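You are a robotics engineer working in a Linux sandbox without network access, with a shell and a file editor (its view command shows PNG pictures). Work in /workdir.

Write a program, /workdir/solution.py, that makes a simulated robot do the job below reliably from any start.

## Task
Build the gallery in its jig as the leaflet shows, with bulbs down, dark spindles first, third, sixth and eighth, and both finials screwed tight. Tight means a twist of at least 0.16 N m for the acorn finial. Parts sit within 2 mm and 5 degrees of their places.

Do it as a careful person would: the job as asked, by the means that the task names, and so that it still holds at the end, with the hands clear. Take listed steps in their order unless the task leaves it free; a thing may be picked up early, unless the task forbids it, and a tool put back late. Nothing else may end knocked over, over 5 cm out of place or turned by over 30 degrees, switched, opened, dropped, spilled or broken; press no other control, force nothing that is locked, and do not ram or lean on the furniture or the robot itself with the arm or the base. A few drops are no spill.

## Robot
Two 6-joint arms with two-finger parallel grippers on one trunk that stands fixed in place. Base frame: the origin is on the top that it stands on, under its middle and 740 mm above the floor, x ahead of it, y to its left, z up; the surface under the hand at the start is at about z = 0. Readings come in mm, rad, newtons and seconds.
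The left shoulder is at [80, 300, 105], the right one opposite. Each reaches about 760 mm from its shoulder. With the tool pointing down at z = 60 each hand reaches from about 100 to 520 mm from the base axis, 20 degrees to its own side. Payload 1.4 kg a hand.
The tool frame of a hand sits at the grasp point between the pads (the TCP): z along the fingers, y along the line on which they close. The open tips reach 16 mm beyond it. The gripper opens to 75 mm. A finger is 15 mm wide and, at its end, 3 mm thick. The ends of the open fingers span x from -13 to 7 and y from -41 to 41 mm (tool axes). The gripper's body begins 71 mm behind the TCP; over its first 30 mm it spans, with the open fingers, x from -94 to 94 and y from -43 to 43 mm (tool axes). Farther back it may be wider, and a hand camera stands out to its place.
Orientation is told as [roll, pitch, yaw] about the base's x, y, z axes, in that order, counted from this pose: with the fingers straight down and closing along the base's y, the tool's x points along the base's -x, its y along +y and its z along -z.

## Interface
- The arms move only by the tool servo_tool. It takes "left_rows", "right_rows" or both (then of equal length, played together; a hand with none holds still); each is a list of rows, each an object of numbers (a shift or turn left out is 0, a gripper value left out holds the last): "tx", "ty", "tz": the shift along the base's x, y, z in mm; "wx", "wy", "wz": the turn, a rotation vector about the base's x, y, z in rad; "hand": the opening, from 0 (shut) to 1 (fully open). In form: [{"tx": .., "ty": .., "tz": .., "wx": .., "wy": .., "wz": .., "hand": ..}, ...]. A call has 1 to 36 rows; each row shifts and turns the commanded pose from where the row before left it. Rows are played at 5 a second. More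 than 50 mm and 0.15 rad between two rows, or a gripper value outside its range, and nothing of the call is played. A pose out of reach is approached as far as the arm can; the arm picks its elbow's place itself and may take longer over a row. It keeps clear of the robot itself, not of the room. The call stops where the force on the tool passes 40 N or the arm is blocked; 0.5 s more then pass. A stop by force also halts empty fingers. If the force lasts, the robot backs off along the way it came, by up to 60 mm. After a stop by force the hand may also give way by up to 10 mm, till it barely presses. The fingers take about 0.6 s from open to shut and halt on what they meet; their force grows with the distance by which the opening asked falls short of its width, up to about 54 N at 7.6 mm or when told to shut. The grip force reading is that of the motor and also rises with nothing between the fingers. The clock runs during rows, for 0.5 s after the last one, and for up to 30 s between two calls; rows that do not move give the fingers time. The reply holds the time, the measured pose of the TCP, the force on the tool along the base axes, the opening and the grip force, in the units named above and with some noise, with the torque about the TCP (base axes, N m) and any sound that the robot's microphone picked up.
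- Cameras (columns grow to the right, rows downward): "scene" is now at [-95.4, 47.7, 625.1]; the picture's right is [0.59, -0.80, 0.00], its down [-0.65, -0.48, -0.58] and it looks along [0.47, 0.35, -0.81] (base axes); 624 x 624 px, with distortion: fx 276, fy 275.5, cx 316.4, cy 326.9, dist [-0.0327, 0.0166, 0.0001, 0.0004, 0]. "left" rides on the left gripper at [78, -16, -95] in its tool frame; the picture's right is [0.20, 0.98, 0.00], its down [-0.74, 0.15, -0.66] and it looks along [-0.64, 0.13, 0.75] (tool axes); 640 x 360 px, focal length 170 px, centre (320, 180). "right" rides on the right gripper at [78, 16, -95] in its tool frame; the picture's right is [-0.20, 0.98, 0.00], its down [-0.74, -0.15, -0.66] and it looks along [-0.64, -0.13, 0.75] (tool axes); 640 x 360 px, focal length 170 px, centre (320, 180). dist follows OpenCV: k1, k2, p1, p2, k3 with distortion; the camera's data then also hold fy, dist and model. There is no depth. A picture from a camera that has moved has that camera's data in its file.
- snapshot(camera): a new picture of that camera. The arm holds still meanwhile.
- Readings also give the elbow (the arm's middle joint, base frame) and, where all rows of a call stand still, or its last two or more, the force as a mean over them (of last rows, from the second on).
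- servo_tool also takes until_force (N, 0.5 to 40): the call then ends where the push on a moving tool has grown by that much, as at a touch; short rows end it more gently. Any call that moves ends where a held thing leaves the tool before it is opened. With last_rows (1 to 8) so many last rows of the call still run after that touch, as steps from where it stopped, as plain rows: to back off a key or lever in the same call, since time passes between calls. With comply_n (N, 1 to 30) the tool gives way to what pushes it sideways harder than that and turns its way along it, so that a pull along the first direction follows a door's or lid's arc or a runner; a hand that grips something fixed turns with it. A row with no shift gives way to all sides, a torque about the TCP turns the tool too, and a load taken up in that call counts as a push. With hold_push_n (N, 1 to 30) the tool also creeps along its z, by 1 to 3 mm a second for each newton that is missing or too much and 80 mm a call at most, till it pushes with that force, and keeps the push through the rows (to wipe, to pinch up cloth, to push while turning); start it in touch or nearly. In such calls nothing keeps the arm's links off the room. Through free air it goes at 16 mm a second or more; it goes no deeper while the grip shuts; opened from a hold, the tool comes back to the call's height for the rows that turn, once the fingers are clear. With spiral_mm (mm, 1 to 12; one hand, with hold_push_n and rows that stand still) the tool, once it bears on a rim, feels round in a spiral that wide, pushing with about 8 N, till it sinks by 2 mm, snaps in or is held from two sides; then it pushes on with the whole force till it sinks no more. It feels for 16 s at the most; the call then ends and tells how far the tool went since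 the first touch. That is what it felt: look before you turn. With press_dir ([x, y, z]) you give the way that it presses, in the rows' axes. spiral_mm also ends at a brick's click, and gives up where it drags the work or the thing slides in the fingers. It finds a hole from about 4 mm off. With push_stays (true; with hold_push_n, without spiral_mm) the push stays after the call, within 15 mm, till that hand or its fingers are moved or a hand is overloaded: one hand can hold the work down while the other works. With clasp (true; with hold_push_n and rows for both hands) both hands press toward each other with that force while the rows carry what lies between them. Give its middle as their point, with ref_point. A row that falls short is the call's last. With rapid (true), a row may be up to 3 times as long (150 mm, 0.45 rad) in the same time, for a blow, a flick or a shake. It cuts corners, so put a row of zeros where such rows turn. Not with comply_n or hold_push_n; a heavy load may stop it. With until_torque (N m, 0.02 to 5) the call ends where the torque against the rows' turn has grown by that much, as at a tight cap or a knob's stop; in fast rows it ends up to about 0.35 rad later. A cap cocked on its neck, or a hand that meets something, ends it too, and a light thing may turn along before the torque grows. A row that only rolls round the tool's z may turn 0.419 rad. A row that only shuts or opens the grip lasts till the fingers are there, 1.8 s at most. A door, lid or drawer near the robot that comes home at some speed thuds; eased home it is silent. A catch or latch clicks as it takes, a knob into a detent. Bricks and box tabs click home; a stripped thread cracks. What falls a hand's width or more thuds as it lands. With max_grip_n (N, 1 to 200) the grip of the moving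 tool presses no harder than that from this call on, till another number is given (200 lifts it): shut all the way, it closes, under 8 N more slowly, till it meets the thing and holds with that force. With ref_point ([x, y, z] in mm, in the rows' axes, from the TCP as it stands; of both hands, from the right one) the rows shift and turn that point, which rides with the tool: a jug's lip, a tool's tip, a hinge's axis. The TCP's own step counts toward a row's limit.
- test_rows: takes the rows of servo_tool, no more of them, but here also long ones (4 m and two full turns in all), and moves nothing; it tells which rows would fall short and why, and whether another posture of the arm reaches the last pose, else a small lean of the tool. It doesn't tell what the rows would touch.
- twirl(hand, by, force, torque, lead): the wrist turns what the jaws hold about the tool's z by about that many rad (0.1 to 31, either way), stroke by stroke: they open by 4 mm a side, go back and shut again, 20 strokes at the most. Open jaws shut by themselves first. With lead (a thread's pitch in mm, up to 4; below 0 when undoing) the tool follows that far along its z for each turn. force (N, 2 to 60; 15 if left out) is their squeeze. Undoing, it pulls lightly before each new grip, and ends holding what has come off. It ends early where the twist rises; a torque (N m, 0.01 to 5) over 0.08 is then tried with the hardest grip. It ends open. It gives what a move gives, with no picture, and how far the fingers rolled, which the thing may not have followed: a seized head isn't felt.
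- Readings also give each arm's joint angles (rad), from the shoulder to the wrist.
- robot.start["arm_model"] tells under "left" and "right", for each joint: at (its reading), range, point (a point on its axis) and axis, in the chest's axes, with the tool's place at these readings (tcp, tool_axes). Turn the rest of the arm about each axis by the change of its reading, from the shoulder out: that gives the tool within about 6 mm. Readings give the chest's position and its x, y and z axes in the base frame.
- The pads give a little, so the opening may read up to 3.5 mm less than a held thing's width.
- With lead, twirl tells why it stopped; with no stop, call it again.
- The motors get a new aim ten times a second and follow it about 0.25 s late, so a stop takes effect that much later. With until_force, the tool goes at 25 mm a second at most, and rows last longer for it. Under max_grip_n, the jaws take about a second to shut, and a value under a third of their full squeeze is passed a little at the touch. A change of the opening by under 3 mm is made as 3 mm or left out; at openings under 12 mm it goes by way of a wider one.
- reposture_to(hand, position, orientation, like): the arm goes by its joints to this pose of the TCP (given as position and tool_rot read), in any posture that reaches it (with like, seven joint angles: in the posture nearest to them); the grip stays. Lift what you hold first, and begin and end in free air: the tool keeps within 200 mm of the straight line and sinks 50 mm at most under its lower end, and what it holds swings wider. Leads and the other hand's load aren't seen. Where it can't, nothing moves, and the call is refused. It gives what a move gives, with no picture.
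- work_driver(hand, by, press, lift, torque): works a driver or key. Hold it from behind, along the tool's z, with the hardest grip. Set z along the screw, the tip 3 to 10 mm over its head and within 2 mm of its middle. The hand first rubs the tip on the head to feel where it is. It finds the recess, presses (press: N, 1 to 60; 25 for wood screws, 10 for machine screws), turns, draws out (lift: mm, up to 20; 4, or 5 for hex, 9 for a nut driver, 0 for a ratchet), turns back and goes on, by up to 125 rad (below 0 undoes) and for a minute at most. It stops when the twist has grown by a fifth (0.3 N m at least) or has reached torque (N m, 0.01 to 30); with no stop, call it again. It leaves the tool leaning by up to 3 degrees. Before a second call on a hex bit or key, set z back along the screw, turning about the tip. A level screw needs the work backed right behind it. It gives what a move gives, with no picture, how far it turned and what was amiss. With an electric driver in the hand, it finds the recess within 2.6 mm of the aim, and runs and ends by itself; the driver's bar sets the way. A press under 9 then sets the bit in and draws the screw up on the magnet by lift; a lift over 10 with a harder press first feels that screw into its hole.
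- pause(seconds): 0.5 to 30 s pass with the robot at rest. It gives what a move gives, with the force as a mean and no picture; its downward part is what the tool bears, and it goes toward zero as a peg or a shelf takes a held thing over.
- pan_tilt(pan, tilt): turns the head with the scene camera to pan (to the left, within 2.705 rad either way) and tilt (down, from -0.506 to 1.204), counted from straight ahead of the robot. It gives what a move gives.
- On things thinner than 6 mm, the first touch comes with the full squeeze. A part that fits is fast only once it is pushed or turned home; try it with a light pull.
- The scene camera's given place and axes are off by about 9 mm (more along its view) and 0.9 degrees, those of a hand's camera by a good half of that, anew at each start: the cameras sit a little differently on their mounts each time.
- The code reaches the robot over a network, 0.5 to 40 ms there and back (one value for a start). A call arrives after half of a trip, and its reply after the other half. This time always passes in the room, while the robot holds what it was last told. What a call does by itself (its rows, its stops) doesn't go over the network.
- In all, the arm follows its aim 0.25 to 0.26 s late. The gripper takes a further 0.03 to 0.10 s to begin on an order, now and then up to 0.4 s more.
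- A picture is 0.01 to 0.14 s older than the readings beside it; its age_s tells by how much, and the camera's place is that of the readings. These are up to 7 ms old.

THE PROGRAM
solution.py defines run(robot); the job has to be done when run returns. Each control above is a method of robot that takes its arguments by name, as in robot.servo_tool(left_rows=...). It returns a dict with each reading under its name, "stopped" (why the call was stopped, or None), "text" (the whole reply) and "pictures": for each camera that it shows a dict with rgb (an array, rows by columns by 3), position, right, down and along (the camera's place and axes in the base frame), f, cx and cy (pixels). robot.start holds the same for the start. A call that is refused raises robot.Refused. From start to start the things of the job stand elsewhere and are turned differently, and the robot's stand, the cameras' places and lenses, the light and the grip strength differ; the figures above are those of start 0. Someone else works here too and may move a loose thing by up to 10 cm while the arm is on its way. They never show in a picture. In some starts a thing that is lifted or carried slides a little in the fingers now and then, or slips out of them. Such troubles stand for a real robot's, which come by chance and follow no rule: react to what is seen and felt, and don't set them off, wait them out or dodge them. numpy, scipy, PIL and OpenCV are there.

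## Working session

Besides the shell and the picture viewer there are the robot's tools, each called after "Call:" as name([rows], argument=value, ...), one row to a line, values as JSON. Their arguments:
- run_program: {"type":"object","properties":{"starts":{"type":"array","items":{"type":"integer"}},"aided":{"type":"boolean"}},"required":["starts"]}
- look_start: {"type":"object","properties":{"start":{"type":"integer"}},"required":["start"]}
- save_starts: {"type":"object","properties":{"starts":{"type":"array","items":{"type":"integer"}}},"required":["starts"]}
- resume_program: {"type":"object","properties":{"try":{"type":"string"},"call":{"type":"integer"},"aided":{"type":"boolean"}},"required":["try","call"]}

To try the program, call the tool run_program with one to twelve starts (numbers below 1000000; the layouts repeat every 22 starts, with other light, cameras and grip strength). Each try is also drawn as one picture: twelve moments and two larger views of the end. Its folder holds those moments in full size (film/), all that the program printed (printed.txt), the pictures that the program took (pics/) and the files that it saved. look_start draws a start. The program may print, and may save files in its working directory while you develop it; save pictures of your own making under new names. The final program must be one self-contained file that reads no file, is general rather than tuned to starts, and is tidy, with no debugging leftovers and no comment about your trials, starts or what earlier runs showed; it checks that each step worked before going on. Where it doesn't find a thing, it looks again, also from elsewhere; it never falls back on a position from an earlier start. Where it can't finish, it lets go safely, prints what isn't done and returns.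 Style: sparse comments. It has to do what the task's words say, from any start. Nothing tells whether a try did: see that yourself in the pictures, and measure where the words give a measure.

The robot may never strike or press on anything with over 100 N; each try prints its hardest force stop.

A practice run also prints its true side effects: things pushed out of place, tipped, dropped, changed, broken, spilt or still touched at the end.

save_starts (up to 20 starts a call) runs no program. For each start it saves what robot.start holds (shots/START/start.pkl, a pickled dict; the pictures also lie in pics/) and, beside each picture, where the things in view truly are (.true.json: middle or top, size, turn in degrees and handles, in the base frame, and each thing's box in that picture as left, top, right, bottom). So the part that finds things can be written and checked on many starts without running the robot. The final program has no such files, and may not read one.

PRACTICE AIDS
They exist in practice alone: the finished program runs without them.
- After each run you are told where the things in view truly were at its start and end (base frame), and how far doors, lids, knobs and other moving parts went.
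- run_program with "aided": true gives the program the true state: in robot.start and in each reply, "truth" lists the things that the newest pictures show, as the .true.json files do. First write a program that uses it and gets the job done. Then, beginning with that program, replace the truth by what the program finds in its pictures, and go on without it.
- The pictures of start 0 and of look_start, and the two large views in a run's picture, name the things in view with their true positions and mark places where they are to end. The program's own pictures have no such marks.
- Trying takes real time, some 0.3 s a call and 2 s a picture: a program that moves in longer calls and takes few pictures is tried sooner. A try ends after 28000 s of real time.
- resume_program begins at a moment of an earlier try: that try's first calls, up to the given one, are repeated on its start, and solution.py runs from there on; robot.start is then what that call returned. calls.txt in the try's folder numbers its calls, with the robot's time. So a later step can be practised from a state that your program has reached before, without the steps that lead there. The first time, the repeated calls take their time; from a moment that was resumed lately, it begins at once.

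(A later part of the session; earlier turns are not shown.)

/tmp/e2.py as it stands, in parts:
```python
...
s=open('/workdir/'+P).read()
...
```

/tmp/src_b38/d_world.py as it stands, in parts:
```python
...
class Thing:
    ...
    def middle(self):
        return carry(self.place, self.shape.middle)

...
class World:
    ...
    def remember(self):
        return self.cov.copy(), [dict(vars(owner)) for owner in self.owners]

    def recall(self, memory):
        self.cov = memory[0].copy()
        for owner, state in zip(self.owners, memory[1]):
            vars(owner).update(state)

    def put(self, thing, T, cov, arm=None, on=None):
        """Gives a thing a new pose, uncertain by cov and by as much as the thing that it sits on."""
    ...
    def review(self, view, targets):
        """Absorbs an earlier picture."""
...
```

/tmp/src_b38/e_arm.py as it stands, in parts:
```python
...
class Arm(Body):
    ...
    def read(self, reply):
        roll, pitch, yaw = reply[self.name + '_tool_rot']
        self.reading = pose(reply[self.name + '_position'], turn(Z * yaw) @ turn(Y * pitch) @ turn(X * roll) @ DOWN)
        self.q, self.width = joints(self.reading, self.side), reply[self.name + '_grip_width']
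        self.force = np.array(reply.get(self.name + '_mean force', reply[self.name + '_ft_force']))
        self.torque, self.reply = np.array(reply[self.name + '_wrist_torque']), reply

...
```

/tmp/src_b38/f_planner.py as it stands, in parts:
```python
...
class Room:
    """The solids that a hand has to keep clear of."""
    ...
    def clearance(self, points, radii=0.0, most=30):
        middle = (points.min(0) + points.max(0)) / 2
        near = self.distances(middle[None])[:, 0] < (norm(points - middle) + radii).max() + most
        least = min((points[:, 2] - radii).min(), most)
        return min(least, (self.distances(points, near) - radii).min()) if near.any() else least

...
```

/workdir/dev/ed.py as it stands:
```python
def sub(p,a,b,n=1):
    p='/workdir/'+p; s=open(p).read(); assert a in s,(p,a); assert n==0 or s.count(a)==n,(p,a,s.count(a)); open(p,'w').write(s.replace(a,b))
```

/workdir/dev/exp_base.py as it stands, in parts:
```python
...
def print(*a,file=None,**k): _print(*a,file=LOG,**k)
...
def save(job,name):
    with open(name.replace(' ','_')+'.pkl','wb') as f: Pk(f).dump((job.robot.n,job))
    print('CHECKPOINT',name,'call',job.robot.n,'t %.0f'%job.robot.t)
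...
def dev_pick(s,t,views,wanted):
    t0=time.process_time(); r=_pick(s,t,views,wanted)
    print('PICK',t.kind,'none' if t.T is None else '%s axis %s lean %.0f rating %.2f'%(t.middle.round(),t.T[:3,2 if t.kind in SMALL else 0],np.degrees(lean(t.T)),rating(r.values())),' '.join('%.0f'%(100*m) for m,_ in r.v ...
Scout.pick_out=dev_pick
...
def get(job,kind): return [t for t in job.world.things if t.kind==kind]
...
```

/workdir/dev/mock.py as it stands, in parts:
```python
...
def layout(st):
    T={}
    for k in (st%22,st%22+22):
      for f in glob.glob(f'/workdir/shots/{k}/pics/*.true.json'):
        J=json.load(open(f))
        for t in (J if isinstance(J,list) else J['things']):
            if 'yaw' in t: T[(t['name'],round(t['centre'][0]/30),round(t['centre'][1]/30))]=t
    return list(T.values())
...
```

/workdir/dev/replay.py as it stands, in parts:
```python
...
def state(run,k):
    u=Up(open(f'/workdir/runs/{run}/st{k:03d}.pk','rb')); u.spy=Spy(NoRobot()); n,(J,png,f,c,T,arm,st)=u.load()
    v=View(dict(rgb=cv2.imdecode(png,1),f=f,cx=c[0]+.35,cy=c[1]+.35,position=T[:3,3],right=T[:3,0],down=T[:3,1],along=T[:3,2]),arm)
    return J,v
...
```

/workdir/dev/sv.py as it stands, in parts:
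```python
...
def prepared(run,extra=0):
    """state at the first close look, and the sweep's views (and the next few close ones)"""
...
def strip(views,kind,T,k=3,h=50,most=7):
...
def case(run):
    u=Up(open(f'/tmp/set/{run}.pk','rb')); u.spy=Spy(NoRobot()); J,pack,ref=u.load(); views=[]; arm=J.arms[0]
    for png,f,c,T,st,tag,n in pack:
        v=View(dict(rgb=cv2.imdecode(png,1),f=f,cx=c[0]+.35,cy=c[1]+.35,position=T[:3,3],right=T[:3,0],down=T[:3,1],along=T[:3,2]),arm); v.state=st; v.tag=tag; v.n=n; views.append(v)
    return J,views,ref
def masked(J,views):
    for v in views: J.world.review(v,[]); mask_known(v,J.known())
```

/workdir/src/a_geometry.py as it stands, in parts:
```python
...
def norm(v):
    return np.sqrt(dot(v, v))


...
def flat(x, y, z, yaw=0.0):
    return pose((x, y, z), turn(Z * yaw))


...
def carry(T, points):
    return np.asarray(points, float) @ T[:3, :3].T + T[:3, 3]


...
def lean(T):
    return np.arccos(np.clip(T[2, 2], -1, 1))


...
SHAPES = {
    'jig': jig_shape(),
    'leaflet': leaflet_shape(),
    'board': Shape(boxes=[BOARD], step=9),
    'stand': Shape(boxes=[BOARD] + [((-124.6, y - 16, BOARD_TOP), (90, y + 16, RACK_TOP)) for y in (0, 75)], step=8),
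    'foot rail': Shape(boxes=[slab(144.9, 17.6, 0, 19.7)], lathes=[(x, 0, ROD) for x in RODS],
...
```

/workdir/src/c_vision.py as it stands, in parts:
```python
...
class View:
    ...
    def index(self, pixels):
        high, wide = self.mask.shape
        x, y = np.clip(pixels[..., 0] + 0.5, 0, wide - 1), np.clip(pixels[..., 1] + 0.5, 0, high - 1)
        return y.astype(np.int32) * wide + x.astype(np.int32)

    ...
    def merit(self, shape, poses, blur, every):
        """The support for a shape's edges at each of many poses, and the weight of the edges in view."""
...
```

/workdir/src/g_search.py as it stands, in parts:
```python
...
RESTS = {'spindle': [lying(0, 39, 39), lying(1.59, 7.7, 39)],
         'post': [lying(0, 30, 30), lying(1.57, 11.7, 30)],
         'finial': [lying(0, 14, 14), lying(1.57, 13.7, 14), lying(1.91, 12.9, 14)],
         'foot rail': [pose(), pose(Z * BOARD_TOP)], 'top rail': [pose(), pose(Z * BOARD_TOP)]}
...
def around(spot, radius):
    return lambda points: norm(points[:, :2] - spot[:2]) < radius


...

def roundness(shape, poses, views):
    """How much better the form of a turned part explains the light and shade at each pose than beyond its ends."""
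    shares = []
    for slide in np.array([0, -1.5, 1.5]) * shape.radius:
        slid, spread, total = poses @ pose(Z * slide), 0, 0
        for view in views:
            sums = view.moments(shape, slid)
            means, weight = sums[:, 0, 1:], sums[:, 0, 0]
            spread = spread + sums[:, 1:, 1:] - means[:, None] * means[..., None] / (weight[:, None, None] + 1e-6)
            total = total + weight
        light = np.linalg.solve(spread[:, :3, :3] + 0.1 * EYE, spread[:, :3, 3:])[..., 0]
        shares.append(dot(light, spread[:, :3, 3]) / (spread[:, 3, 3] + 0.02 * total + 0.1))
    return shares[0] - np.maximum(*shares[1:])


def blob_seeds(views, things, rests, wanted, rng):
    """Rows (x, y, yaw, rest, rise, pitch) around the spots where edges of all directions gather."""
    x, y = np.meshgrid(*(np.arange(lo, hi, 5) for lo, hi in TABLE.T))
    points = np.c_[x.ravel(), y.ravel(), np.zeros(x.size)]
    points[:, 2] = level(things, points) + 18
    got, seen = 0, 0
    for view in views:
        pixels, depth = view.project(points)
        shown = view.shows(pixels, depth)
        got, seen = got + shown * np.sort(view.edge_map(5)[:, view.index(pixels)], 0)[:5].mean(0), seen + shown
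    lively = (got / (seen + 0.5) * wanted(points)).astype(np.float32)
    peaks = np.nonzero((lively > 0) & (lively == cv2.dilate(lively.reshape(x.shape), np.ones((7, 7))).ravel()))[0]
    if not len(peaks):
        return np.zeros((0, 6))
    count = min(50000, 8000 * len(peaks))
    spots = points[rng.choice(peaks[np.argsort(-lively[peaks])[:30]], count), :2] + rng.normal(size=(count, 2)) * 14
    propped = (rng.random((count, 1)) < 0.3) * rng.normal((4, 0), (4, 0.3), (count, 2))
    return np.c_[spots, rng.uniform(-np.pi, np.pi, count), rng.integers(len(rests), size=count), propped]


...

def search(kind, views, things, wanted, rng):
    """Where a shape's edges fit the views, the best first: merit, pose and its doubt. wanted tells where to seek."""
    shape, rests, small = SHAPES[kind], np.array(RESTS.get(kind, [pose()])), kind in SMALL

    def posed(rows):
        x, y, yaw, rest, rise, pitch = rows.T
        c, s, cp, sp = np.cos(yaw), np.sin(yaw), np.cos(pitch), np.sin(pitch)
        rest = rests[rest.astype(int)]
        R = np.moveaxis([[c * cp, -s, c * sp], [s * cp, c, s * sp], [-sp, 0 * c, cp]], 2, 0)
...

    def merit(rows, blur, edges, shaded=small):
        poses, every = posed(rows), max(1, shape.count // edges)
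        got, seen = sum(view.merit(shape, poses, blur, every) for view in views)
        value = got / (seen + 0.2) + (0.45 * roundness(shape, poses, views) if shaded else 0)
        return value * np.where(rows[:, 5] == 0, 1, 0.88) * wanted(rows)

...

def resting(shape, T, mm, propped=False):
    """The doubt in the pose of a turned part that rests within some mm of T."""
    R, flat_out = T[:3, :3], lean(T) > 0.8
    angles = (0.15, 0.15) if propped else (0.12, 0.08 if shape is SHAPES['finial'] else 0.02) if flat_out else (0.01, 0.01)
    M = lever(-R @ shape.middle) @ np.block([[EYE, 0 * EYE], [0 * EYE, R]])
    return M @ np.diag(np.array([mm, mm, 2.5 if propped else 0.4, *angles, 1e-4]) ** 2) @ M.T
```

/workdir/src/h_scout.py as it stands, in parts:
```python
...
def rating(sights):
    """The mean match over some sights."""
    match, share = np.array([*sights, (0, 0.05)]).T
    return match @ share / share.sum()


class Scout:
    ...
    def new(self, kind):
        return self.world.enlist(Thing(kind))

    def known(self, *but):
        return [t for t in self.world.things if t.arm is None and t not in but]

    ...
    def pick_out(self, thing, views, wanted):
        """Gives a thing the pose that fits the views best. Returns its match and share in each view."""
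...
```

View /tmp/m.png

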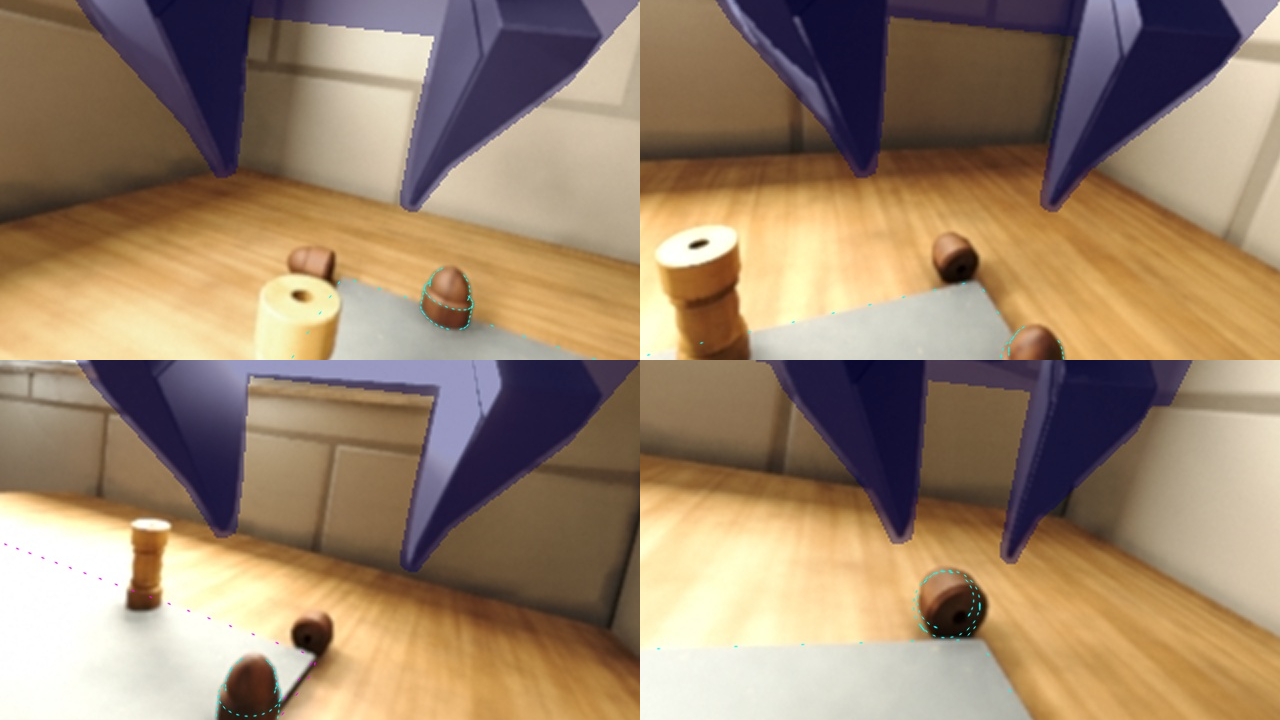

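```bash
cd /workdir && cat > /tmp/t1.py <<'EOF'
exec(open('/workdir/dev/sv.py').read())
np.set_printoptions(precision=2,suppress=True,linewidth=200)
run='039_start218'
J,views=prepared(run,6)
J2,_=state(run,6); 
print([ (t.kind,t.middle.round()) for t in J2.known() if t.kind!='spindle'])
for v in views: v.arm=J2.arms[0]
J=J2; t=J.finials[1]; t.T=None
print(len(views)); masked(J,views)
spot=np.array([402,800,11.])
for seed in range(3):
    found=search('finial',views,J.known(),around(spot,35),np.random.default_rng(seed))
    for m,T,cov in found[:8]: print('%.3f'%m,carry(T,SHAPES['finial'].middle),T[:3,2],'lean %.0f'%np.degrees(lean(T)))
    print()
    if seed==0: Image.fromarray(np.vstack([strip(views,'finial',T,3,30) for m,T,c in found[:2]])).save('/tmp/m.png')
print([x for x in layout(218) if 'finial' in x['name']])
EOF
python /tmp/t1.py
```

```text
[('jig', array([237., 326.,  17.])), ('foot rail', array([240., 546.,  62.])), ('top rail', array([241., 621.,  17.])), ('finial', array([399., 718.,  25.])), ('stand', array([231.,   6.,  10.])), ('leaflet', array([498., 246., 133.])), ('board', array([241., 641.,   4.]))]
16
0.429 [392.17 798.01  12.23] [-0.82 -0.46 -0.33] lean 109
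0.384 [398.65 799.65  18.5 ] [-0.1 -0.6  0.8] lean 37
0.384 [391.88 798.18  12.25] [-0.76 -0.4  -0.51] lean 121
0.378 [396.64 797.69  17.79] [-0.39 -0.74  0.55] lean 57
0.375 [391.76 799.06  12.7 ] [-0.84 -0.36 -0.4 ] lean 113
0.374 [399.36 799.79  17.56] [-0.1  -0.66  0.74] lean 42
0.368 [392.59 798.74  13.7 ] [-0.89 -0.46  0.  ] lean 90
0.368 [402.39 801.43  12.23] [ 0.94  0.05 -0.33] lean 109

0.421 [392.73 798.07  12.23] [-0.84 -0.43 -0.33] lean 109
0.387 [397.65 798.3   19.73] [-0.13 -0.62  0.77] lean 39
0.383 [390.94 797.82  13.01] [-0.78 -0.4  -0.48] lean 118
0.383 [397.99 798.56  18.93] [-0.16 -0.56  0.81] lean 36
0.377 [391.47 798.77  12.78] [-0.75 -0.32 -0.58] lean 125
0.372 [400.28 801.24  13.7 ] [1.   0.01 0.  ] lean 90
0.369 [392.42 798.74  13.7 ] [-0.89 -0.46  0.  ] lean 90
0.367 [401.53 801.28  12.23] [ 0.94  0.06 -0.33] lean 109

0.431 [392.05 798.29  12.23] [-0.82 -0.46 -0.33] lean 109
0.384 [397.03 798.17  19.18] [-0.23 -0.53  0.81] lean 36
0.382 [391.78 798.46  12.41] [-0.75 -0.4  -0.52] lean 121
0.377 [392.54 798.11  11.83] [-0.72 -0.29 -0.63] lean 129
0.376 [391.74 797.89  12.61] [-0.77 -0.42 -0.48] lean 119
0.371 [400.27 802.22  13.7 ] [1.   0.05 0.  ] lean 90
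0.368 [395.99 797.76  18.21] [-0.5  -0.49  0.71] lean 45
0.367 [404.   802.52  12.23] [ 0.94  0.09 -0.33] lean 109

[{'name': 'acorn finial', 'centre': [391.0, 812.0, 14.0], 'size': [28.0, 28.0, 32.0], 'yaw': 0.0, 'tilt': 90, 'foot_top_z': [-5.0, 33.0]}, {'name': 'acorn finial', 'centre': [392.0, 724.0, 25.0], 'size': [28.0, 28.0, 32.0], 'yaw': -143.0, 'tilt': 0, 'foot_top_z': [9.0, 41.0], 'box': [606, 163, 640, 188]}]
```

View /tmp/m.png

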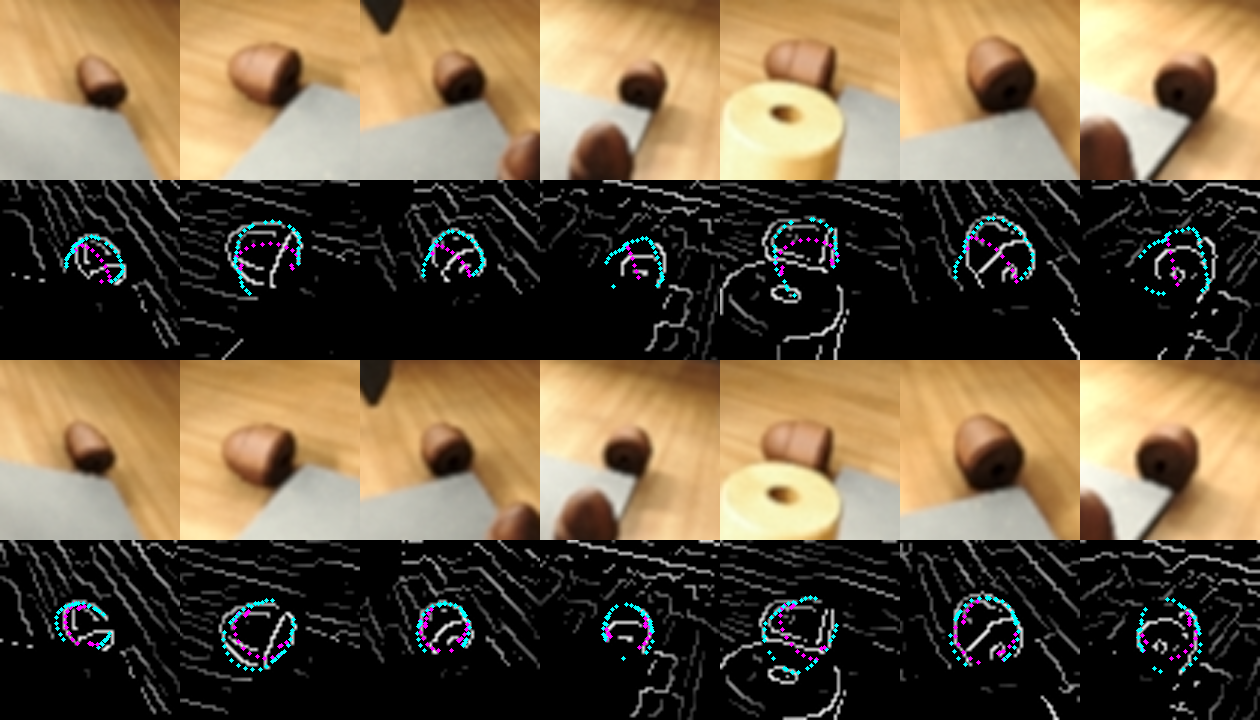

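```bash
cd /workdir && cat > /tmp/t2.py <<'EOF'
exec(open('/tmp/t1.py').read().split('for seed')[0])
sh=SHAPES['finial']
P=[];R=[]
for x in np.arange(388,408,1.):
  for y in np.arange(794,816,1.):
    for yaw in np.radians(np.arange(50,131,8)):
      for r in (1,2):
        P.append(flat(x,y,0,yaw)@RESTS['finial'][r]); R.append((x,y,np.degrees(yaw),r))
P=np.array(P)
got,seen=sum(v.merit(sh,P,1,1) for v in views); ro=roundness(sh,P,views); val=got/(seen+.2)+.45*ro
for i in np.argsort(-val)[:6]: print(R[i],'%.3f edge %.3f round %.3f'%(val[i],(got/(seen+.2))[i],ro[i]),carry(P[i],sh.middle), Room(J.known()).clearance(carry(P[i],sh.middle + (sh.cloud[::3] - sh.middle) * 0.8)))
i=np.argmax(got/(seen+.2)); print('edge best',R[i],val[i],(got/(seen+.2))[i],ro[i])
Image.fromarray(np.vstack([strip(views,'finial',P[k],3,30) for k in (np.argmax(val),i)])).save('/tmp/m.png')
found=search('finial',views,J.known(),around(spot,35),np.random.default_rng(0))
for m,T,cov in found[:4]:
    got,seen=sum(v.merit(sh,T[None],1,1) for v in views); print(m,got/(seen+.2),roundness(sh,T[None],views))
w=J.world; mem=w.remember()
for T in (P[np.argmax(val)],found[0][1],found[1][1]):
    w.recall(mem); w.put(t,T,resting(sh,T,3)); s=[x for v in views for x in w.review(v,[t]).values()]; print('rating %.2f'%rating(s),np.array(s)[:,0],t.middle,t.T[:3,2])
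EOF
python /tmp/t2.py
```

```text
[('jig', array([237., 326.,  17.])), ('foot rail', array([240., 546.,  62.])), ('top rail', array([241., 621.,  17.])), ('finial', array([399., 718.,  25.])), ('stand', array([231.,   6.,  10.])), ('leaflet', array([498., 246., 133.])), ('board', array([241., 641.,   4.]))]
16
(np.float64(399.0), np.float64(805.0), np.float64(90.0), 1) 0.317 edge 0.283 round 0.075 [399.  807.   13.7] 2.826314146667986
(np.float64(400.0), np.float64(807.0), np.float64(74.0), 2) 0.316 edge 0.281 round 0.079 [400.52 808.81  12.23] 2.6263042753913393
(np.float64(399.0), np.float64(805.0), np.float64(98.0), 2) 0.316 edge 0.215 round 0.225 [398.74 806.87  12.23] 2.6263042753913393
(np.float64(399.0), np.float64(807.0), np.float64(82.0), 2) 0.310 edge 0.259 round 0.113 [399.26 808.87  12.23] 2.6263042753913393
(np.float64(398.0), np.float64(805.0), np.float64(98.0), 1) 0.309 edge 0.234 round 0.168 [397.72 806.98  13.7 ] 2.826314146667986
(np.float64(400.0), np.float64(806.0), np.float64(98.0), 2) 0.308 edge 0.217 round 0.201 [399.74 807.87  12.23] 2.6263042753913393
edge best (np.float64(399.0), np.float64(805.0), np.float64(90.0), 1) 0.31653395405593593 0.28274204205947756 0.07509313776990745
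0.4294300705259587 [0.2] [0.52]
0.38413975634185227 [0.22] [0.47]
0.3838195197560255 [0.19] [0.55]
0.37819337767159056 [0.24] [0.43]
rating 0.76 [0.84 0.82 0.8  0.6  0.76 0.68 0.88 0.81 0.59 0.93 0.81] [399.72 808.95  13.76] [-0.01  1.    0.01]
rating 0.57 [0.53 0.78 0.77 0.48 0.66 0.56 0.65 0.53 0.42 0.53 0.57] [392.16 796.66  12.24] [-0.81 -0.49 -0.32]
rating 0.60 [0.62 0.77 0.8  0.55 0.67 0.5  0.65 0.56 0.51 0.59 0.52] [398.81 797.27  18.47] [-0.1  -0.6   0.79]
```

View /tmp/m.png

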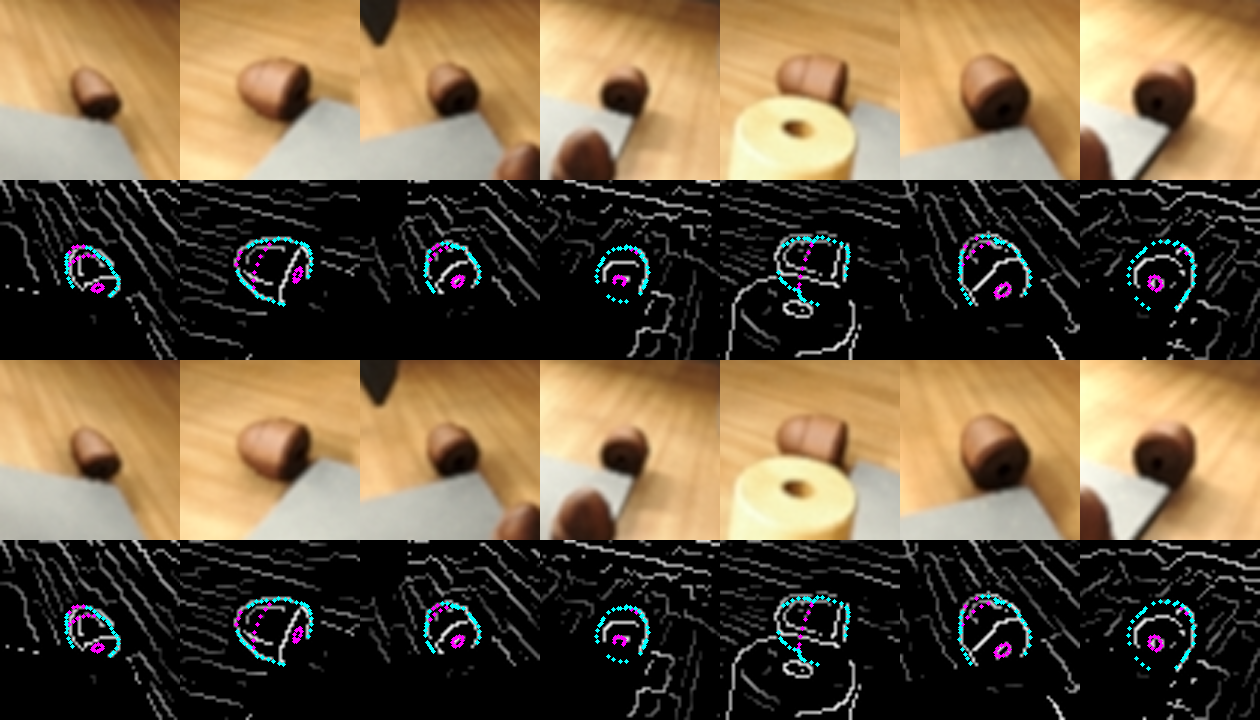

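```bash
cd /workdir && cp -r src /tmp/src_b39 && python dev/mkset.py 039_start218 039_start205 039_start216 039_start200 039_start204 039_start202 2>&1 | tail -8; cat > /tmp/t3.py <<'EOF'
exec(open('/workdir/dev/sv.py').read())
import inspect
base=open('/workdir/src/g_search.py').read(); base=base[base.index('def search'):base.index('def resting')]
W=float(sys.argv[1]); exec(base.replace('0.45 * roundness','%f * roundness'%W).replace('shaded=small','shaded=small and %s'%(W>0)))
for f in sorted(glob.glob('/tmp/set/*.pk')):
    run=os.path.basename(f)[:-3]
    J,views,ref=case(run); far=[v for v in views if v.tag!='close']; near=around(get(J,'board')[0].middle,300); out=''
    for t in J.finials:
        t0=time.time(); s=J.pick_out(t,far,near)
        if t.T is None: out+='  none'; continue
        T=min(ref[t.kind],key=lambda T:norm(carry(T,t.shape.middle)-t.middle))
        out+='   | lean %3.0f (%3.0f) off %3.0f ang %3.0f rating %.2f %.0fs'%(np.degrees(lean(t.T)),np.degrees(lean(T)),norm(carry(T,t.shape.middle)-t.middle),np.degrees(np.arccos(np.clip(T[:3,2]@t.T[:3,2],-1,1))),rating(s.values()),time.time()-t0)
    _print(run.ljust(13),out,flush=True)
EOF
(python /tmp/t3.py 0 > /tmp/t3_0.txt 2>&1 &) ; python /tmp/t3.py 0.45 > /tmp/t3_45.txt 2>&1; cat /tmp/t3_0.txt; echo; cat /tmp/t3_45.txt
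```

```text
039_start205 [-22.6   5.9  -0. ] 3 ['jig', 'foot rail', 'top rail', 'stand', 'leaflet', 'board']
PICK board [227. 646.   4.] axis [ 1. -0.  0.] lean 0 rating 0.87 95 100 100 95 92 90 69 97 96 90 48 92 96 88 8.0s
039_start216 [-8.8  1.2  0. ] 3 ['jig', 'foot rail', 'top rail', 'stand', 'leaflet', 'board']
039_start200 [-4.3 -0.8 -0. ] 3 ['jig', 'foot rail', 'top rail', 'stand', 'board', 'leaflet']
PICK board [330. 647.   4.] axis [ 1. -0.  0.] lean 0 rating 0.92 93 89 100 92 91 76 100 97 94 97 6.1s
039_start204 [-5.   1.9  0. ] 0 ['jig', 'foot rail', 'top rail', 'stand', 'leaflet', 'board']
PICK board [326. 644.   4.] axis [-1. -0. -0.] lean 0 rating 0.88 93 90 89 96 91 88 79 93 82 100 97 94 69 100 8.4s
039_start202 [-8.5 -0.3  0. ] 3 ['jig', 'foot rail', 'top rail', 'stand', 'leaflet', 'board']
PICK finial [536. 428.  25.] axis [-0. -0.  1.] lean 0 rating 0.96 99 95 99 97 97 98 97 10.4s
PICK finial [579. 516.  12.] axis [ 0.85 -0.4  -0.34] lean 110 rating 0.94 98 97 100 95 97 77 98 92 8.2s
029_start46      | lean   0 (  0) off   4 ang   0 rating 0.96 10s   | lean 110 (109) off   3 ang   0 rating 0.94 8s
PICK finial [408. 734.  12.] axis [ 0.93 -0.17 -0.34] lean 110 rating 0.89 90 82 97 96 84 85 91 97 90 91 11.4s
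PICK finial [302. 828.  12.] axis [ 0.05  0.94 -0.33] lean 109 rating 0.79 78 100 71 100 82 65 100 43 98 100 12.5s
029_start51      | lean 110 (109) off   3 ang   1 rating 0.89 12s   | lean 109 (109) off   3 ang   1 rating 0.79 13s
PICK finial [375. 682.  25.] axis [-0.01 -0.    1.  ] lean 0 rating 0.93 98 93 95 94 85 97 97 98 94 87 17.9s
PICK finial [477. 764.  25.] axis [-0.01 -0.01  1.  ] lean 0 rating 0.94 97 97 96 91 88 96 96 98 94 8.2s
030_start45      | lean   0 (  0) off   1 ang   0 rating 0.93 18s   | lean   0 (  0) off   1 ang   0 rating 0.94 7s
PICK finial [455. 688.  25.] axis [-0.01 -0.    1.  ] lean 0 rating 0.89 94 92 62 96 95 87 93 84 96 96 94 10.0s
PICK finial [446. 775.  25.] axis [-0.01 -0.01  1.  ] lean 0 rating 0.92 88 94 94 92 86 97 99 96 98 10.0s
030_start48      | lean   0 (  0) off   0 ang   0 rating 0.89 10s   | lean   0 (  0) off   1 ang   0 rating 0.92 10s
PICK finial [421. 729.  25.] axis [-0.01 -0.    1.  ] lean 0 rating 0.95 94 99 96 95 94 98 98 94 98 96 11.5s
PICK finial [492. 748.  25.] axis [-0. -0.  1.] lean 0 rating 0.96 96 98 97 97 92 99 97 98 99 100 12.2s
033_start54      | lean   0 (  0) off   1 ang   0 rating 0.95 12s   | lean   0 (  0) off   0 ang   0 rating 0.96 12s
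PICK finial [363. 714.  25.] axis [-0.01 -0.    1.  ] lean 0 rating 0.93 94 100 93 96 93 95 96 94 95 12.2s
PICK finial [352. 772.  25.] axis [-0. -0.  1.] lean 0 rating 0.94 96 97 94 96 91 97 96 98 98 8.8s
034_start62      | lean   0 (  0) off   1 ang   0 rating 0.93 12s   | lean   0 (  0) off   1 ang   0 rating 0.94 9s
PICK finial [362. 714.  25.] axis [-0.01 -0.    1.  ] lean 1 rating 0.93 93 97 91 96 97 94 9.4s
PICK finial [352. 773.  25.] axis [-0.01 -0.    1.  ] lean 0 rating 0.90 91 92 90 94 93 89 14.3s
036_start106     | lean   1 (  0) off   1 ang   1 rating 0.93 10s   | lean   0 (  0) off   2 ang   0 rating 0.90 15s
PICK finial [376. 681.  25.] axis [-0. -0.  1.] lean 0 rating 0.89 81 83 84 89 92 82 95 96 97 94 15.7s
PICK finial [478. 763.  25.] axis [-0.01  0.    1.  ] lean 0 rating 0.86 59 88 95 87 87 96 95 95 97 81 81 85 13.5s
037_start111     | lean   0 (  0) off   1 ang   0 rating 0.89 16s   | lean   0 (  0) off   2 ang   0 rating 0.86 13s
PICK finial [536. 429.  25.] axis [-0.01  0.    1.  ] lean 0 rating 0.92 95 83 94 96 89 97 89 97 10.0s
PICK finial [580. 516.  12.] axis [ 0.86 -0.36 -0.36] lean 111 rating 0.89 85 95 93 89 90 91 82 98 94 7.8s
037_start112     | lean   0 (  0) off   5 ang   0 rating 0.92 10s   | lean 111 (109) off   2 ang   3 rating 0.89 7s
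PICK finial [456. 688.  25.] axis [-0.01 -0.    1.  ] lean 1 rating 0.81 42 55 96 88 78 94 81 93 90 95 12.4s
PICK finial [447. 774.  25.] axis [-0.01 -0.    1.  ] lean 0 rating 0.86 86 58 92 84 81 97 89 97 96 7.8s
037_start114     | lean   1 (  0) off   0 ang   1 rating 0.81 13s   | lean   0 (  0) off   1 ang   0 rating 0.86 7s
PICK finial [408. 734.  12.] axis [ 0.92 -0.18 -0.34] lean 110 rating 0.83 98 44 93 88 83 80 94 78 84 9.6s
PICK finial [302. 828.  12.] axis [ 0.05  0.94 -0.34] lean 110 rating 0.81 100 89 79 67 96 43 99 98 13.6s
037_start117     | lean 110 (109) off   3 ang   2 rating 0.83 10s   | lean 110 (109) off   3 ang   1 rating 0.81 14s
PICK finial [422. 729.  25.] axis [-0.01  0.    1.  ] lean 1 rating 0.91 91 95 97 87 74 97 98 97 97 92 11.2s
PICK finial [488. 740.  23.] axis [-0.19 -0.98 -0.03] lean 92 rating 0.61 72 63 67 76 69 49 58 83 49 25 7.2s
037_start120     | lean   1 (  0) off   1 ang   1 rating 0.91 11s   | lean  92 (  0) off   9 ang  92 rating 0.61 7s
PICK finial [536. 428.  25.] axis [-0.01  0.    1.  ] lean 0 rating 0.94 98 95 95 96 95 94 94 92 9.4s
PICK finial [581. 516.  12.] axis [ 0.85 -0.42 -0.33] lean 109 rating 0.91 94 92 100 93 82 82 98 96 85 9.1s
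039_start200     | lean   0 (  0) off   5 ang   0 rating 0.94 10s   | lean 109 (109) off   2 ang   1 rating 0.91 9s
PICK finial [455. 688.  25.] axis [-0.01 -0.01  1.  ] lean 0 rating 0.92 93 90 96 97 95 87 96 83 98 95 91 11.9s
PICK finial [446. 774.  25.] axis [-0.01 -0.01  1.  ] lean 1 rating 0.93 94 98 98 90 82 97 98 94 96 9.3s
039_start202     | lean   0 (  0) off   1 ang   0 rating 0.92 12s   | lean   1 (  0) off   0 ang   1 rating 0.93 9s
PICK finial [445. 707.  25.] axis [-0. -0.  1.] lean 0 rating 0.94 98 98 96 92 92 96 96 96 97 93 10.4s
PICK finial [524. 746.  14.] axis [ 0.93  0.36 -0.  ] lean 90 rating 0.92 91 95 94 93 93 87 100 94 95 93 13.5s
039_start204     | lean   0 (  0) off   0 ang   0 rating 0.94 11s   | lean  90 ( 90) off   1 ang  23 rating 0.92 14s
PICK finial [408. 734.  12.] axis [ 0.92 -0.15 -0.36] lean 111 rating 0.84 82 91 89 86 77 74 88 80 96 87 10.7s
PICK finial [303. 815.  15.] axis [-0.09 -0.9   0.42] lean 65 rating 0.68 66 98 57 0 88 62 87 62 60 62 13.5s
039_start205     | lean 111 (109) off   3 ang   2 rating 0.84 11s   | lean  65 (109) off  14 ang 174 rating 0.68 14s
PICK finial [362. 714.  25.] axis [-0.01 -0.    1.  ] lean 0 rating 0.94 95 98 96 95 98 96 93 95 93 7.6s
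PICK finial [352. 773.  25.] axis [-0. -0.  1.] lean 0 rating 0.93 94 95 94 92 89 98 93 96 94 13.5s
039_start216     | lean   0 (  0) off   1 ang   0 rating 0.94 7s   | lean   0 (  0) off   2 ang   0 rating 0.93 14s
PICK finial [400. 720.  25.] axis [-0.01 -0.01  1.  ] lean 1 rating 0.88 95 89 89 89 76 94 96 91 88 87 8.5s
PICK finial [401. 798.  14.] axis [ 0.03 -0.99  0.12] lean 83 rating 0.74 79 91 78 91 80 71 50 87 65 13.2s
039_start218     | lean   1 (  0) off   2 ang   1 rating 0.88 9s   | lean  83 ( 90) off  13 ang 145 rating 0.74 14s

PICK finial [579. 516.  12.] axis [ 0.85 -0.4  -0.34] lean 110 rating 0.94 98 97 100 95 97 82 98 92 11.5s
PICK finial [536. 428.  25.] axis [-0. -0.  1.] lean 0 rating 0.95 99 93 99 97 97 99 97 12.9s
029_start46      | lean 110 (109) off   2 ang   0 rating 0.94 12s   | lean   0 (  0) off   4 ang   0 rating 0.95 14s
PICK finial [408. 734.  12.] axis [ 0.93 -0.16 -0.34] lean 110 rating 0.86 90 40 98 96 82 86 90 97 90 91 13.4s
PICK finial [302. 828.  12.] axis [ 0.05  0.94 -0.33] lean 109 rating 0.76 75 100 69 0 84 65 100 43 98 100 18.7s
029_start51      | lean 110 (109) off   3 ang   1 rating 0.86 15s   | lean 109 (109) off   3 ang   1 rating 0.76 20s
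PICK finial [375. 682.  25.] axis [-0.01 -0.    1.  ] lean 0 rating 0.93 97 89 94 96 85 98 99 99 94 89 12.5s
PICK finial [477. 765.  25.] axis [-0.01 -0.    1.  ] lean 1 rating 0.94 97 97 97 91 91 96 95 98 95 13.3s
030_start45      | lean   0 (  0) off   1 ang   0 rating 0.93 13s   | lean   1 (  0) off   1 ang   1 rating 0.94 14s
PICK finial [455. 688.  25.] axis [-0.01 -0.    1.  ] lean 0 rating 0.92 96 92 95 97 93 87 93 85 96 95 91 12.5s
PICK finial [446. 775.  25.] axis [-0.01 -0.01  1.  ] lean 1 rating 0.92 91 95 94 89 87 96 99 96 97 13.1s
030_start48      | lean   0 (  0) off   0 ang   0 rating 0.92 14s   | lean   1 (  0) off   1 ang   1 rating 0.92 14s
PICK finial [492. 748.  25.] axis [-0.01 -0.    1.  ] lean 0 rating 0.96 98 98 97 97 93 98 95 96 98 100 14.4s
PICK finial [421. 729.  25.] axis [-0.01 -0.    1.  ] lean 0 rating 0.96 96 99 97 96 93 99 99 94 98 95 11.2s
033_start54      | lean   0 (  0) off   0 ang   0 rating 0.96 15s   | lean   0 (  0) off   1 ang   0 rating 0.96 11s
PICK finial [363. 714.  25.] axis [-0.01 -0.    1.  ] lean 0 rating 0.94 94 100 92 97 93 96 98 94 95 18.9s
PICK finial [352. 772.  25.] axis [-0. -0.  1.] lean 0 rating 0.94 95 97 96 97 89 97 97 98 89 14.9s
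034_start62      | lean   0 (  0) off   1 ang   0 rating 0.94 20s   | lean   0 (  0) off   2 ang   0 rating 0.94 16s
PICK finial [362. 714.  25.] axis [-0.01 -0.    1.  ] lean 1 rating 0.93 92 96 91 96 96 94 10.2s
PICK finial [352. 773.  25.] axis [-0.01 -0.    1.  ] lean 0 rating 0.90 89 92 88 93 95 92 11.8s
036_start106     | lean   1 (  0) off   1 ang   1 rating 0.93 11s   | lean   0 (  0) off   2 ang   0 rating 0.90 12s
PICK finial [478. 763.  25.] axis [-0.01  0.    1.  ] lean 0 rating 0.85 56 88 94 86 84 95 95 97 92 81 83 85 18.4s
PICK finial [376. 681.  25.] axis [-0. -0.  1.] lean 0 rating 0.89 81 85 84 89 92 83 97 96 96 95 13.4s
037_start111     | lean   0 (  0) off   2 ang   0 rating 0.85 20s   | lean   0 (  0) off   1 ang   0 rating 0.89 14s
PICK finial [580. 516.  12.] axis [ 0.86 -0.36 -0.36] lean 111 rating 0.88 83 95 93 88 90 89 82 98 90 15.4s
PICK finial [536. 429.  25.] axis [-0.01  0.    1.  ] lean 0 rating 0.92 96 87 94 96 86 93 88 97 10.8s
037_start112     | lean 111 (109) off   2 ang   3 rating 0.88 16s   | lean   0 (  0) off   5 ang   0 rating 0.92 11s
PICK finial [456. 688.  25.] axis [-0.01 -0.    1.  ] lean 1 rating 0.85 44 94 97 88 83 97 81 94 90 94 10.8s
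PICK finial [447. 774.  25.] axis [-0.01 -0.    1.  ] lean 0 rating 0.84 89 42 92 84 79 97 92 94 96 9.9s
037_start114     | lean   1 (  0) off   1 ang   1 rating 0.85 11s   | lean   0 (  0) off   1 ang   0 rating 0.84 10s
PICK finial [408. 734.  12.] axis [ 0.92 -0.18 -0.34] lean 110 rating 0.86 97 84 93 88 81 81 94 80 84 9.1s
PICK finial [302. 828.  12.] axis [ 0.04  0.94 -0.33] lean 110 rating 0.79 100 88 74 65 93 40 96 98 10.3s
037_start117     | lean 110 (109) off   3 ang   2 rating 0.86 9s   | lean 110 (109) off   3 ang   1 rating 0.79 11s
PICK finial [422. 729.  25.] axis [-0.01 -0.    1.  ] lean 1 rating 0.92 95 95 96 92 74 97 97 99 95 90 12.2s
PICK finial [494. 748.  25.] axis [-0.01 -0.    1.  ] lean 1 rating 0.85 67 89 96 81 61 92 94 96 97 98 15.0s
037_start120     | lean   1 (  0) off   1 ang   1 rating 0.92 12s   | lean   1 (  0) off   1 ang   1 rating 0.85 16s
PICK finial [536. 428.  25.] axis [-0.01  0.    1.  ] lean 0 rating 0.93 97 94 93 96 95 97 91 92 11.7s
PICK finial [581. 516.  12.] axis [ 0.85 -0.42 -0.33] lean 109 rating 0.91 95 92 100 95 82 84 96 94 85 14.7s
039_start200     | lean   0 (  0) off   5 ang   0 rating 0.93 13s   | lean 109 (109) off   2 ang   1 rating 0.91 15s
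PICK finial [455. 687.  25.] axis [-0.01 -0.    1.  ] lean 0 rating 0.82 57 67 51 96 93 81 93 83 98 92 94 12.6s
PICK finial [446. 774.  25.] axis [-0.01 -0.01  1.  ] lean 1 rating 0.93 94 98 99 90 82 97 98 91 95 11.0s
039_start202     | lean   0 (  0) off   1 ang   0 rating 0.82 12s   | lean   1 (  0) off   0 ang   1 rating 0.93 11s
PICK finial [445. 707.  25.] axis [-0. -0.  1.] lean 0 rating 0.94 98 97 96 92 90 99 95 96 97 94 17.0s
PICK finial [524. 746.  14.] axis [ 0.94  0.35 -0.  ] lean 90 rating 0.92 91 95 93 93 93 87 100 94 95 93 9.3s
039_start204     | lean   0 (  0) off   0 ang   0 rating 0.94 18s   | lean  90 ( 90) off   1 ang  23 rating 0.92 8s
PICK finial [409. 735.  11.] axis [ 0.92 -0.14 -0.36] lean 111 rating 0.76 51 63 71 90 76 75 88 70 93 88 8.9s
PICK finial [302. 829.  12.] axis [ 0.04  0.94 -0.34] lean 110 rating 0.79 97 100 78 71 41 90 93 80 78 8.8s
039_start205     | lean 111 (109) off   4 ang   2 rating 0.76 7s   | lean 110 (109) off   2 ang   2 rating 0.79 7s
PICK finial [362. 714.  25.] axis [-0.01 -0.    1.  ] lean 0 rating 0.94 96 96 97 96 98 94 93 97 93 9.6s
PICK finial [352. 773.  25.] axis [-0. -0.  1.] lean 0 rating 0.92 94 97 92 95 87 96 90 96 93 8.3s
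039_start216     | lean   0 (  0) off   1 ang   0 rating 0.94 8s   | lean   0 (  0) off   2 ang   0 rating 0.92 7s
PICK finial [400. 720.  25.] axis [-0.01 -0.01  1.  ] lean 1 rating 0.88 94 88 95 87 74 94 96 91 86 87 8.1s
PICK finial [398. 796.  17.] axis [-0.32 -0.87  0.39] lean 67 rating 0.69 66 80 73 70 82 66 72 52 7.4s
039_start218     | lean   1 (  0) off   2 ang   1 rating 0.88 7s   | lean  67 ( 90) off  15 ang 154 rating 0.69 6s
```

```bash
cd /workdir && cat > /tmp/t4.py <<'EOF'
exec(open('/tmp/t1.py').read().split('for seed')[0])
sh=SHAPES['finial']
base=open('/workdir/src/g_search.py').read(); b=base[base.index('def roundness'):base.index('def blob_seeds')]
exec(b.replace('def roundness','def shares_of').replace('return shares[0] - np.maximum(*shares[1:])','return np.array(shares).T'))
found=search('finial',views,J.known(),around(spot,35),np.random.default_rng(0))
P=np.array([flat(399,805,0,np.pi/2)@RESTS['finial'][1],flat(399.7,806.5,0,np.pi/2)@RESTS['finial'][1]]+[T for m,T,c in found])
got,seen=sum(v.merit(sh,P,1,1) for v in views)
for T,s,e in zip(P,shares_of(sh,P,views),got/(seen+.2)): print(carry(T,sh.middle).round(),T[:3,2],s,'edge %.3f'%e)
EOF
python /tmp/t4.py
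```

```text
[('jig', array([237., 326.,  17.])), ('foot rail', array([240., 546.,  62.])), ('top rail', array([241., 621.,  17.])), ('finial', array([399., 718.,  25.])), ('stand', array([231.,   6.,  10.])), ('leaflet', array([498., 246., 133.])), ('board', array([241., 641.,   4.]))]
16
[399. 807.  14.] [0. 1. 0.] [0.62 0.54 0.03] edge 0.283
[400. 808.  14.] [0. 1. 0.] [0.61 0.56 0.02] edge 0.269
[392. 798.  12.] [-0.82 -0.46 -0.33] [0.56 0.04 0.03] edge 0.195
[399. 800.  18.] [-0.1 -0.6  0.8] [0.62 0.13 0.14] edge 0.224
[392. 798.  12.] [-0.76 -0.4  -0.51] [0.56 0.01 0.01] edge 0.188
[397. 798.  18.] [-0.39 -0.74  0.55] [0.65 0.22 0.21] edge 0.236
[392. 799.  13.] [-0.84 -0.36 -0.4 ] [0.57 0.03 0.04] edge 0.191
[399. 800.  18.] [-0.1  -0.66  0.74] [0.64 0.11 0.19] edge 0.219
[393. 799.  14.] [-0.89 -0.46  0.  ] [0.48 0.13 0.14] edge 0.214
[402. 801.  12.] [ 0.94  0.05 -0.33] [0.52 0.08 0.11] edge 0.183
[404. 803.  10.] [ 0.83 -0.02 -0.56] [0.55 0.02 0.09] edge 0.206
[400. 805.  14.] [0.98 0.17 0.  ] [0.56 0.1  0.1 ] edge 0.157
[392. 798.  14.] [-0.89 -0.45  0.  ] [0.48 0.15 0.14] edge 0.211
[398. 800.  17.] [-0.43 -0.47  0.77] [0.5  0.08 0.13] edge 0.232
[388. 796.  15.] [-0.81 -0.34 -0.48] [0.6  0.   0.01] edge 0.131
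[399. 806.  14.] [-0.1   0.99  0.  ] [0.63 0.48 0.04] edge 0.265
[398. 803.  14.] [-0.14 -0.84  0.52] [0.59 0.16 0.15] edge 0.182
[401. 802.  16.] [ 0.42 -0.63  0.65] [0.57 0.16 0.15] edge 0.188
[399. 807.  12.] [-0.19  0.92 -0.33] [0.37 0.14 0.09] edge 0.220
[399. 801.  16.] [ 0.93 -0.24  0.28] [0.55 0.08 0.03] edge 0.151
[397. 806.  15.] [-0.23  0.95 -0.21] [0.48 0.16 0.08] edge 0.214
[394. 797.  12.] [-0.53 -0.78 -0.33] [0.35 0.01 0.06] edge 0.184
[404. 802.  14.] [ 0.87 -0.49  0.  ] [0.39 0.07 0.11] edge 0.188
[396. 807.  14.] [-0.28  0.95 -0.15] [0.54 0.22 0.09] edge 0.202
[393. 803.  12.] [-0.96 -0.03 -0.28] [0.48 0.05 0.06] edge 0.158
```

```bash
cd /workdir && cat dev/ed.py && python - <<'EOF'
exec(open('dev/ed.py').read())
sub('src/g_search.py',"    return shares[0] - np.maximum(*shares[1:])","    return shares[0] - (np.minimum if shape is SHAPES['finial'] else np.maximum)(*shares[1:])")
EOF
cat > /tmp/t3.py <<'EOF'
exec(open('/workdir/dev/sv.py').read())
fs=sorted(glob.glob('/tmp/set/*.pk'))[int(sys.argv[1])::2]
print=lambda *a,**k:None
for f in fs:
    run=os.path.basename(f)[:-3]
    J,views,ref=case(run); far=[v for v in views if v.tag!='close']; near=around(get(J,'board')[0].middle,300); out=''
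    for t in (*J.finials,J.new('finial')):
        t0=time.time(); s=J.pick_out(t,far,near)
        if t.T is None: out+='  none'; continue
        T=min(ref[t.kind],key=lambda T:norm(carry(T,t.shape.middle)-t.middle)); best=sorted(s,key=lambda v:norm(v.eye-t.middle))[:3]
        out+=' | lean %3.0f (%3.0f) off %3.0f ang %3.0f rate %.2f rnd %.2f'%(np.degrees(lean(t.T)),np.degrees(lean(T)),norm(carry(T,t.shape.middle)-t.middle),np.degrees(np.arccos(np.clip(T[:3,2]@t.T[:3,2],-1,1))),rating(s.values()),roundness(t.shape,t.T[None],best)[0])
    _print(run.ljust(13),out,flush=True)
EOF
(python /tmp/t3.py 0 > /tmp/t3_0.txt 2>&1 &) ; python /tmp/t3.py 1 > /tmp/t3_1.txt 2>&1; sleep 20; cat /tmp/t3_0.txt /tmp/t3_1.txt | sort
```

```text
def sub(p,a,b,n=1):
    p='/workdir/'+p; s=open(p).read(); assert a in s,(p,a); assert n==0 or s.count(a)==n,(p,a,s.count(a)); open(p,'w').write(s.replace(a,b))
029_start46    | lean   0 (  0) off   4 ang   0 rate 0.95 rnd 0.62 | lean 110 (109) off   2 ang   1 rate 0.95 rnd 0.39 | lean 109 (  0) off 364 ang 109 rate 0.40 rnd 0.36
029_start51    | lean 110 (109) off   3 ang   1 rate 0.89 rnd 0.31 | lean 109 (109) off   3 ang   1 rate 0.79 rnd 0.51  none
030_start45    | lean   0 (  0) off   1 ang   0 rate 0.94 rnd 0.62 | lean   0 (  0) off   1 ang   0 rate 0.94 rnd 0.61 | lean 139 (  0) off 121 ang 139 rate 0.49 rnd 0.41
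030_start48    | lean   0 (  0) off   0 ang   0 rate 0.92 rnd 0.68 | lean   0 (  0) off   1 ang   0 rate 0.93 rnd 0.65 | lean  90 (  0) off 312 ang  90 rate 0.54 rnd 0.61
033_start54    | lean   0 (  0) off   1 ang   0 rate 0.96 rnd 0.59 | lean   0 (  0) off   0 ang   0 rate 0.96 rnd 0.56 | lean 109 (  0) off 306 ang 109 rate 0.42 rnd 0.69
034_start62    | lean   0 (  0) off   1 ang   0 rate 0.94 rnd 0.65 | lean   0 (  0) off   2 ang   0 rate 0.94 rnd 0.65 | lean 107 (  0) off 135 ang 107 rate 0.62 rnd 0.44
036_start106   | lean   1 (  0) off   1 ang   1 rate 0.93 rnd 0.69 | lean   0 (  0) off   2 ang   0 rate 0.91 rnd 0.62 | lean  91 (  0) off 120 ang  91 rate 0.62 rnd 0.48
037_start111   | lean   0 (  0) off   1 ang   0 rate 0.89 rnd 0.64 | lean   0 (  0) off   2 ang   0 rate 0.84 rnd 0.67  none
037_start112   | lean   0 (  0) off   5 ang   0 rate 0.92 rnd 0.56 | lean 111 (109) off   2 ang   2 rate 0.89 rnd 0.29  none
037_start114   | lean   1 (  0) off   0 ang   1 rate 0.81 rnd 0.63 | lean   1 (  0) off   1 ang   1 rate 0.89 rnd 0.63 | lean  90 (  0) off 312 ang  90 rate 0.56 rnd 0.61
037_start117   | lean 110 (109) off   3 ang   2 rate 0.86 rnd 0.31 | lean 110 (109) off   3 ang   1 rate 0.77 rnd 0.35 | lean 163 (109) off 223 ang  67 rate 0.52 rnd 0.67
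037_start120   | lean   1 (  0) off   1 ang   1 rate 0.91 rnd 0.56 | lean   1 (  0) off   1 ang   1 rate 0.81 rnd 0.58 | lean 109 (  0) off 303 ang 109 rate 0.40 rnd 0.66
039_start200   | lean   0 (  0) off   5 ang   0 rate 0.93 rnd 0.60 | lean 110 (109) off   2 ang   1 rate 0.90 rnd 0.45 | lean   0 (  0) off 361 ang   0 rate 0.47 rnd 0.51
039_start202   | lean   0 (  0) off   1 ang   0 rate 0.88 rnd 0.61 | lean   1 (  0) off   0 ang   1 rate 0.93 rnd 0.62 | lean  87 (  0) off 312 ang  87 rate 0.58 rnd 0.26
039_start204   | lean   0 (  0) off   0 ang   0 rate 0.94 rnd 0.61 | lean  90 ( 90) off   1 ang  22 rate 0.92 rnd 0.47 | lean  12 (  0) off 240 ang  12 rate 0.55 rnd 0.57
039_start205   | lean 119 (109) off   5 ang  19 rate 0.68 rnd 0.34 | lean 107 (109) off   2 ang   3 rate 0.66 rnd 0.50 | lean  91 (109) off  91 ang 149 rate 0.51 rnd 0.45
039_start216   | lean   0 (  0) off   1 ang   0 rate 0.94 rnd 0.51 | lean   0 (  0) off   2 ang   0 rate 0.92 rnd 0.66 | lean  90 (  0) off 120 ang  90 rate 0.61 rnd 0.48
039_start218   | lean   1 (  0) off   2 ang   1 rate 0.88 rnd 0.55 | lean  91 ( 90) off   2 ang  32 rate 0.75 rnd 0.59 | lean   0 ( 90) off 128 ang  90 rate 0.45 rnd 0.47
```

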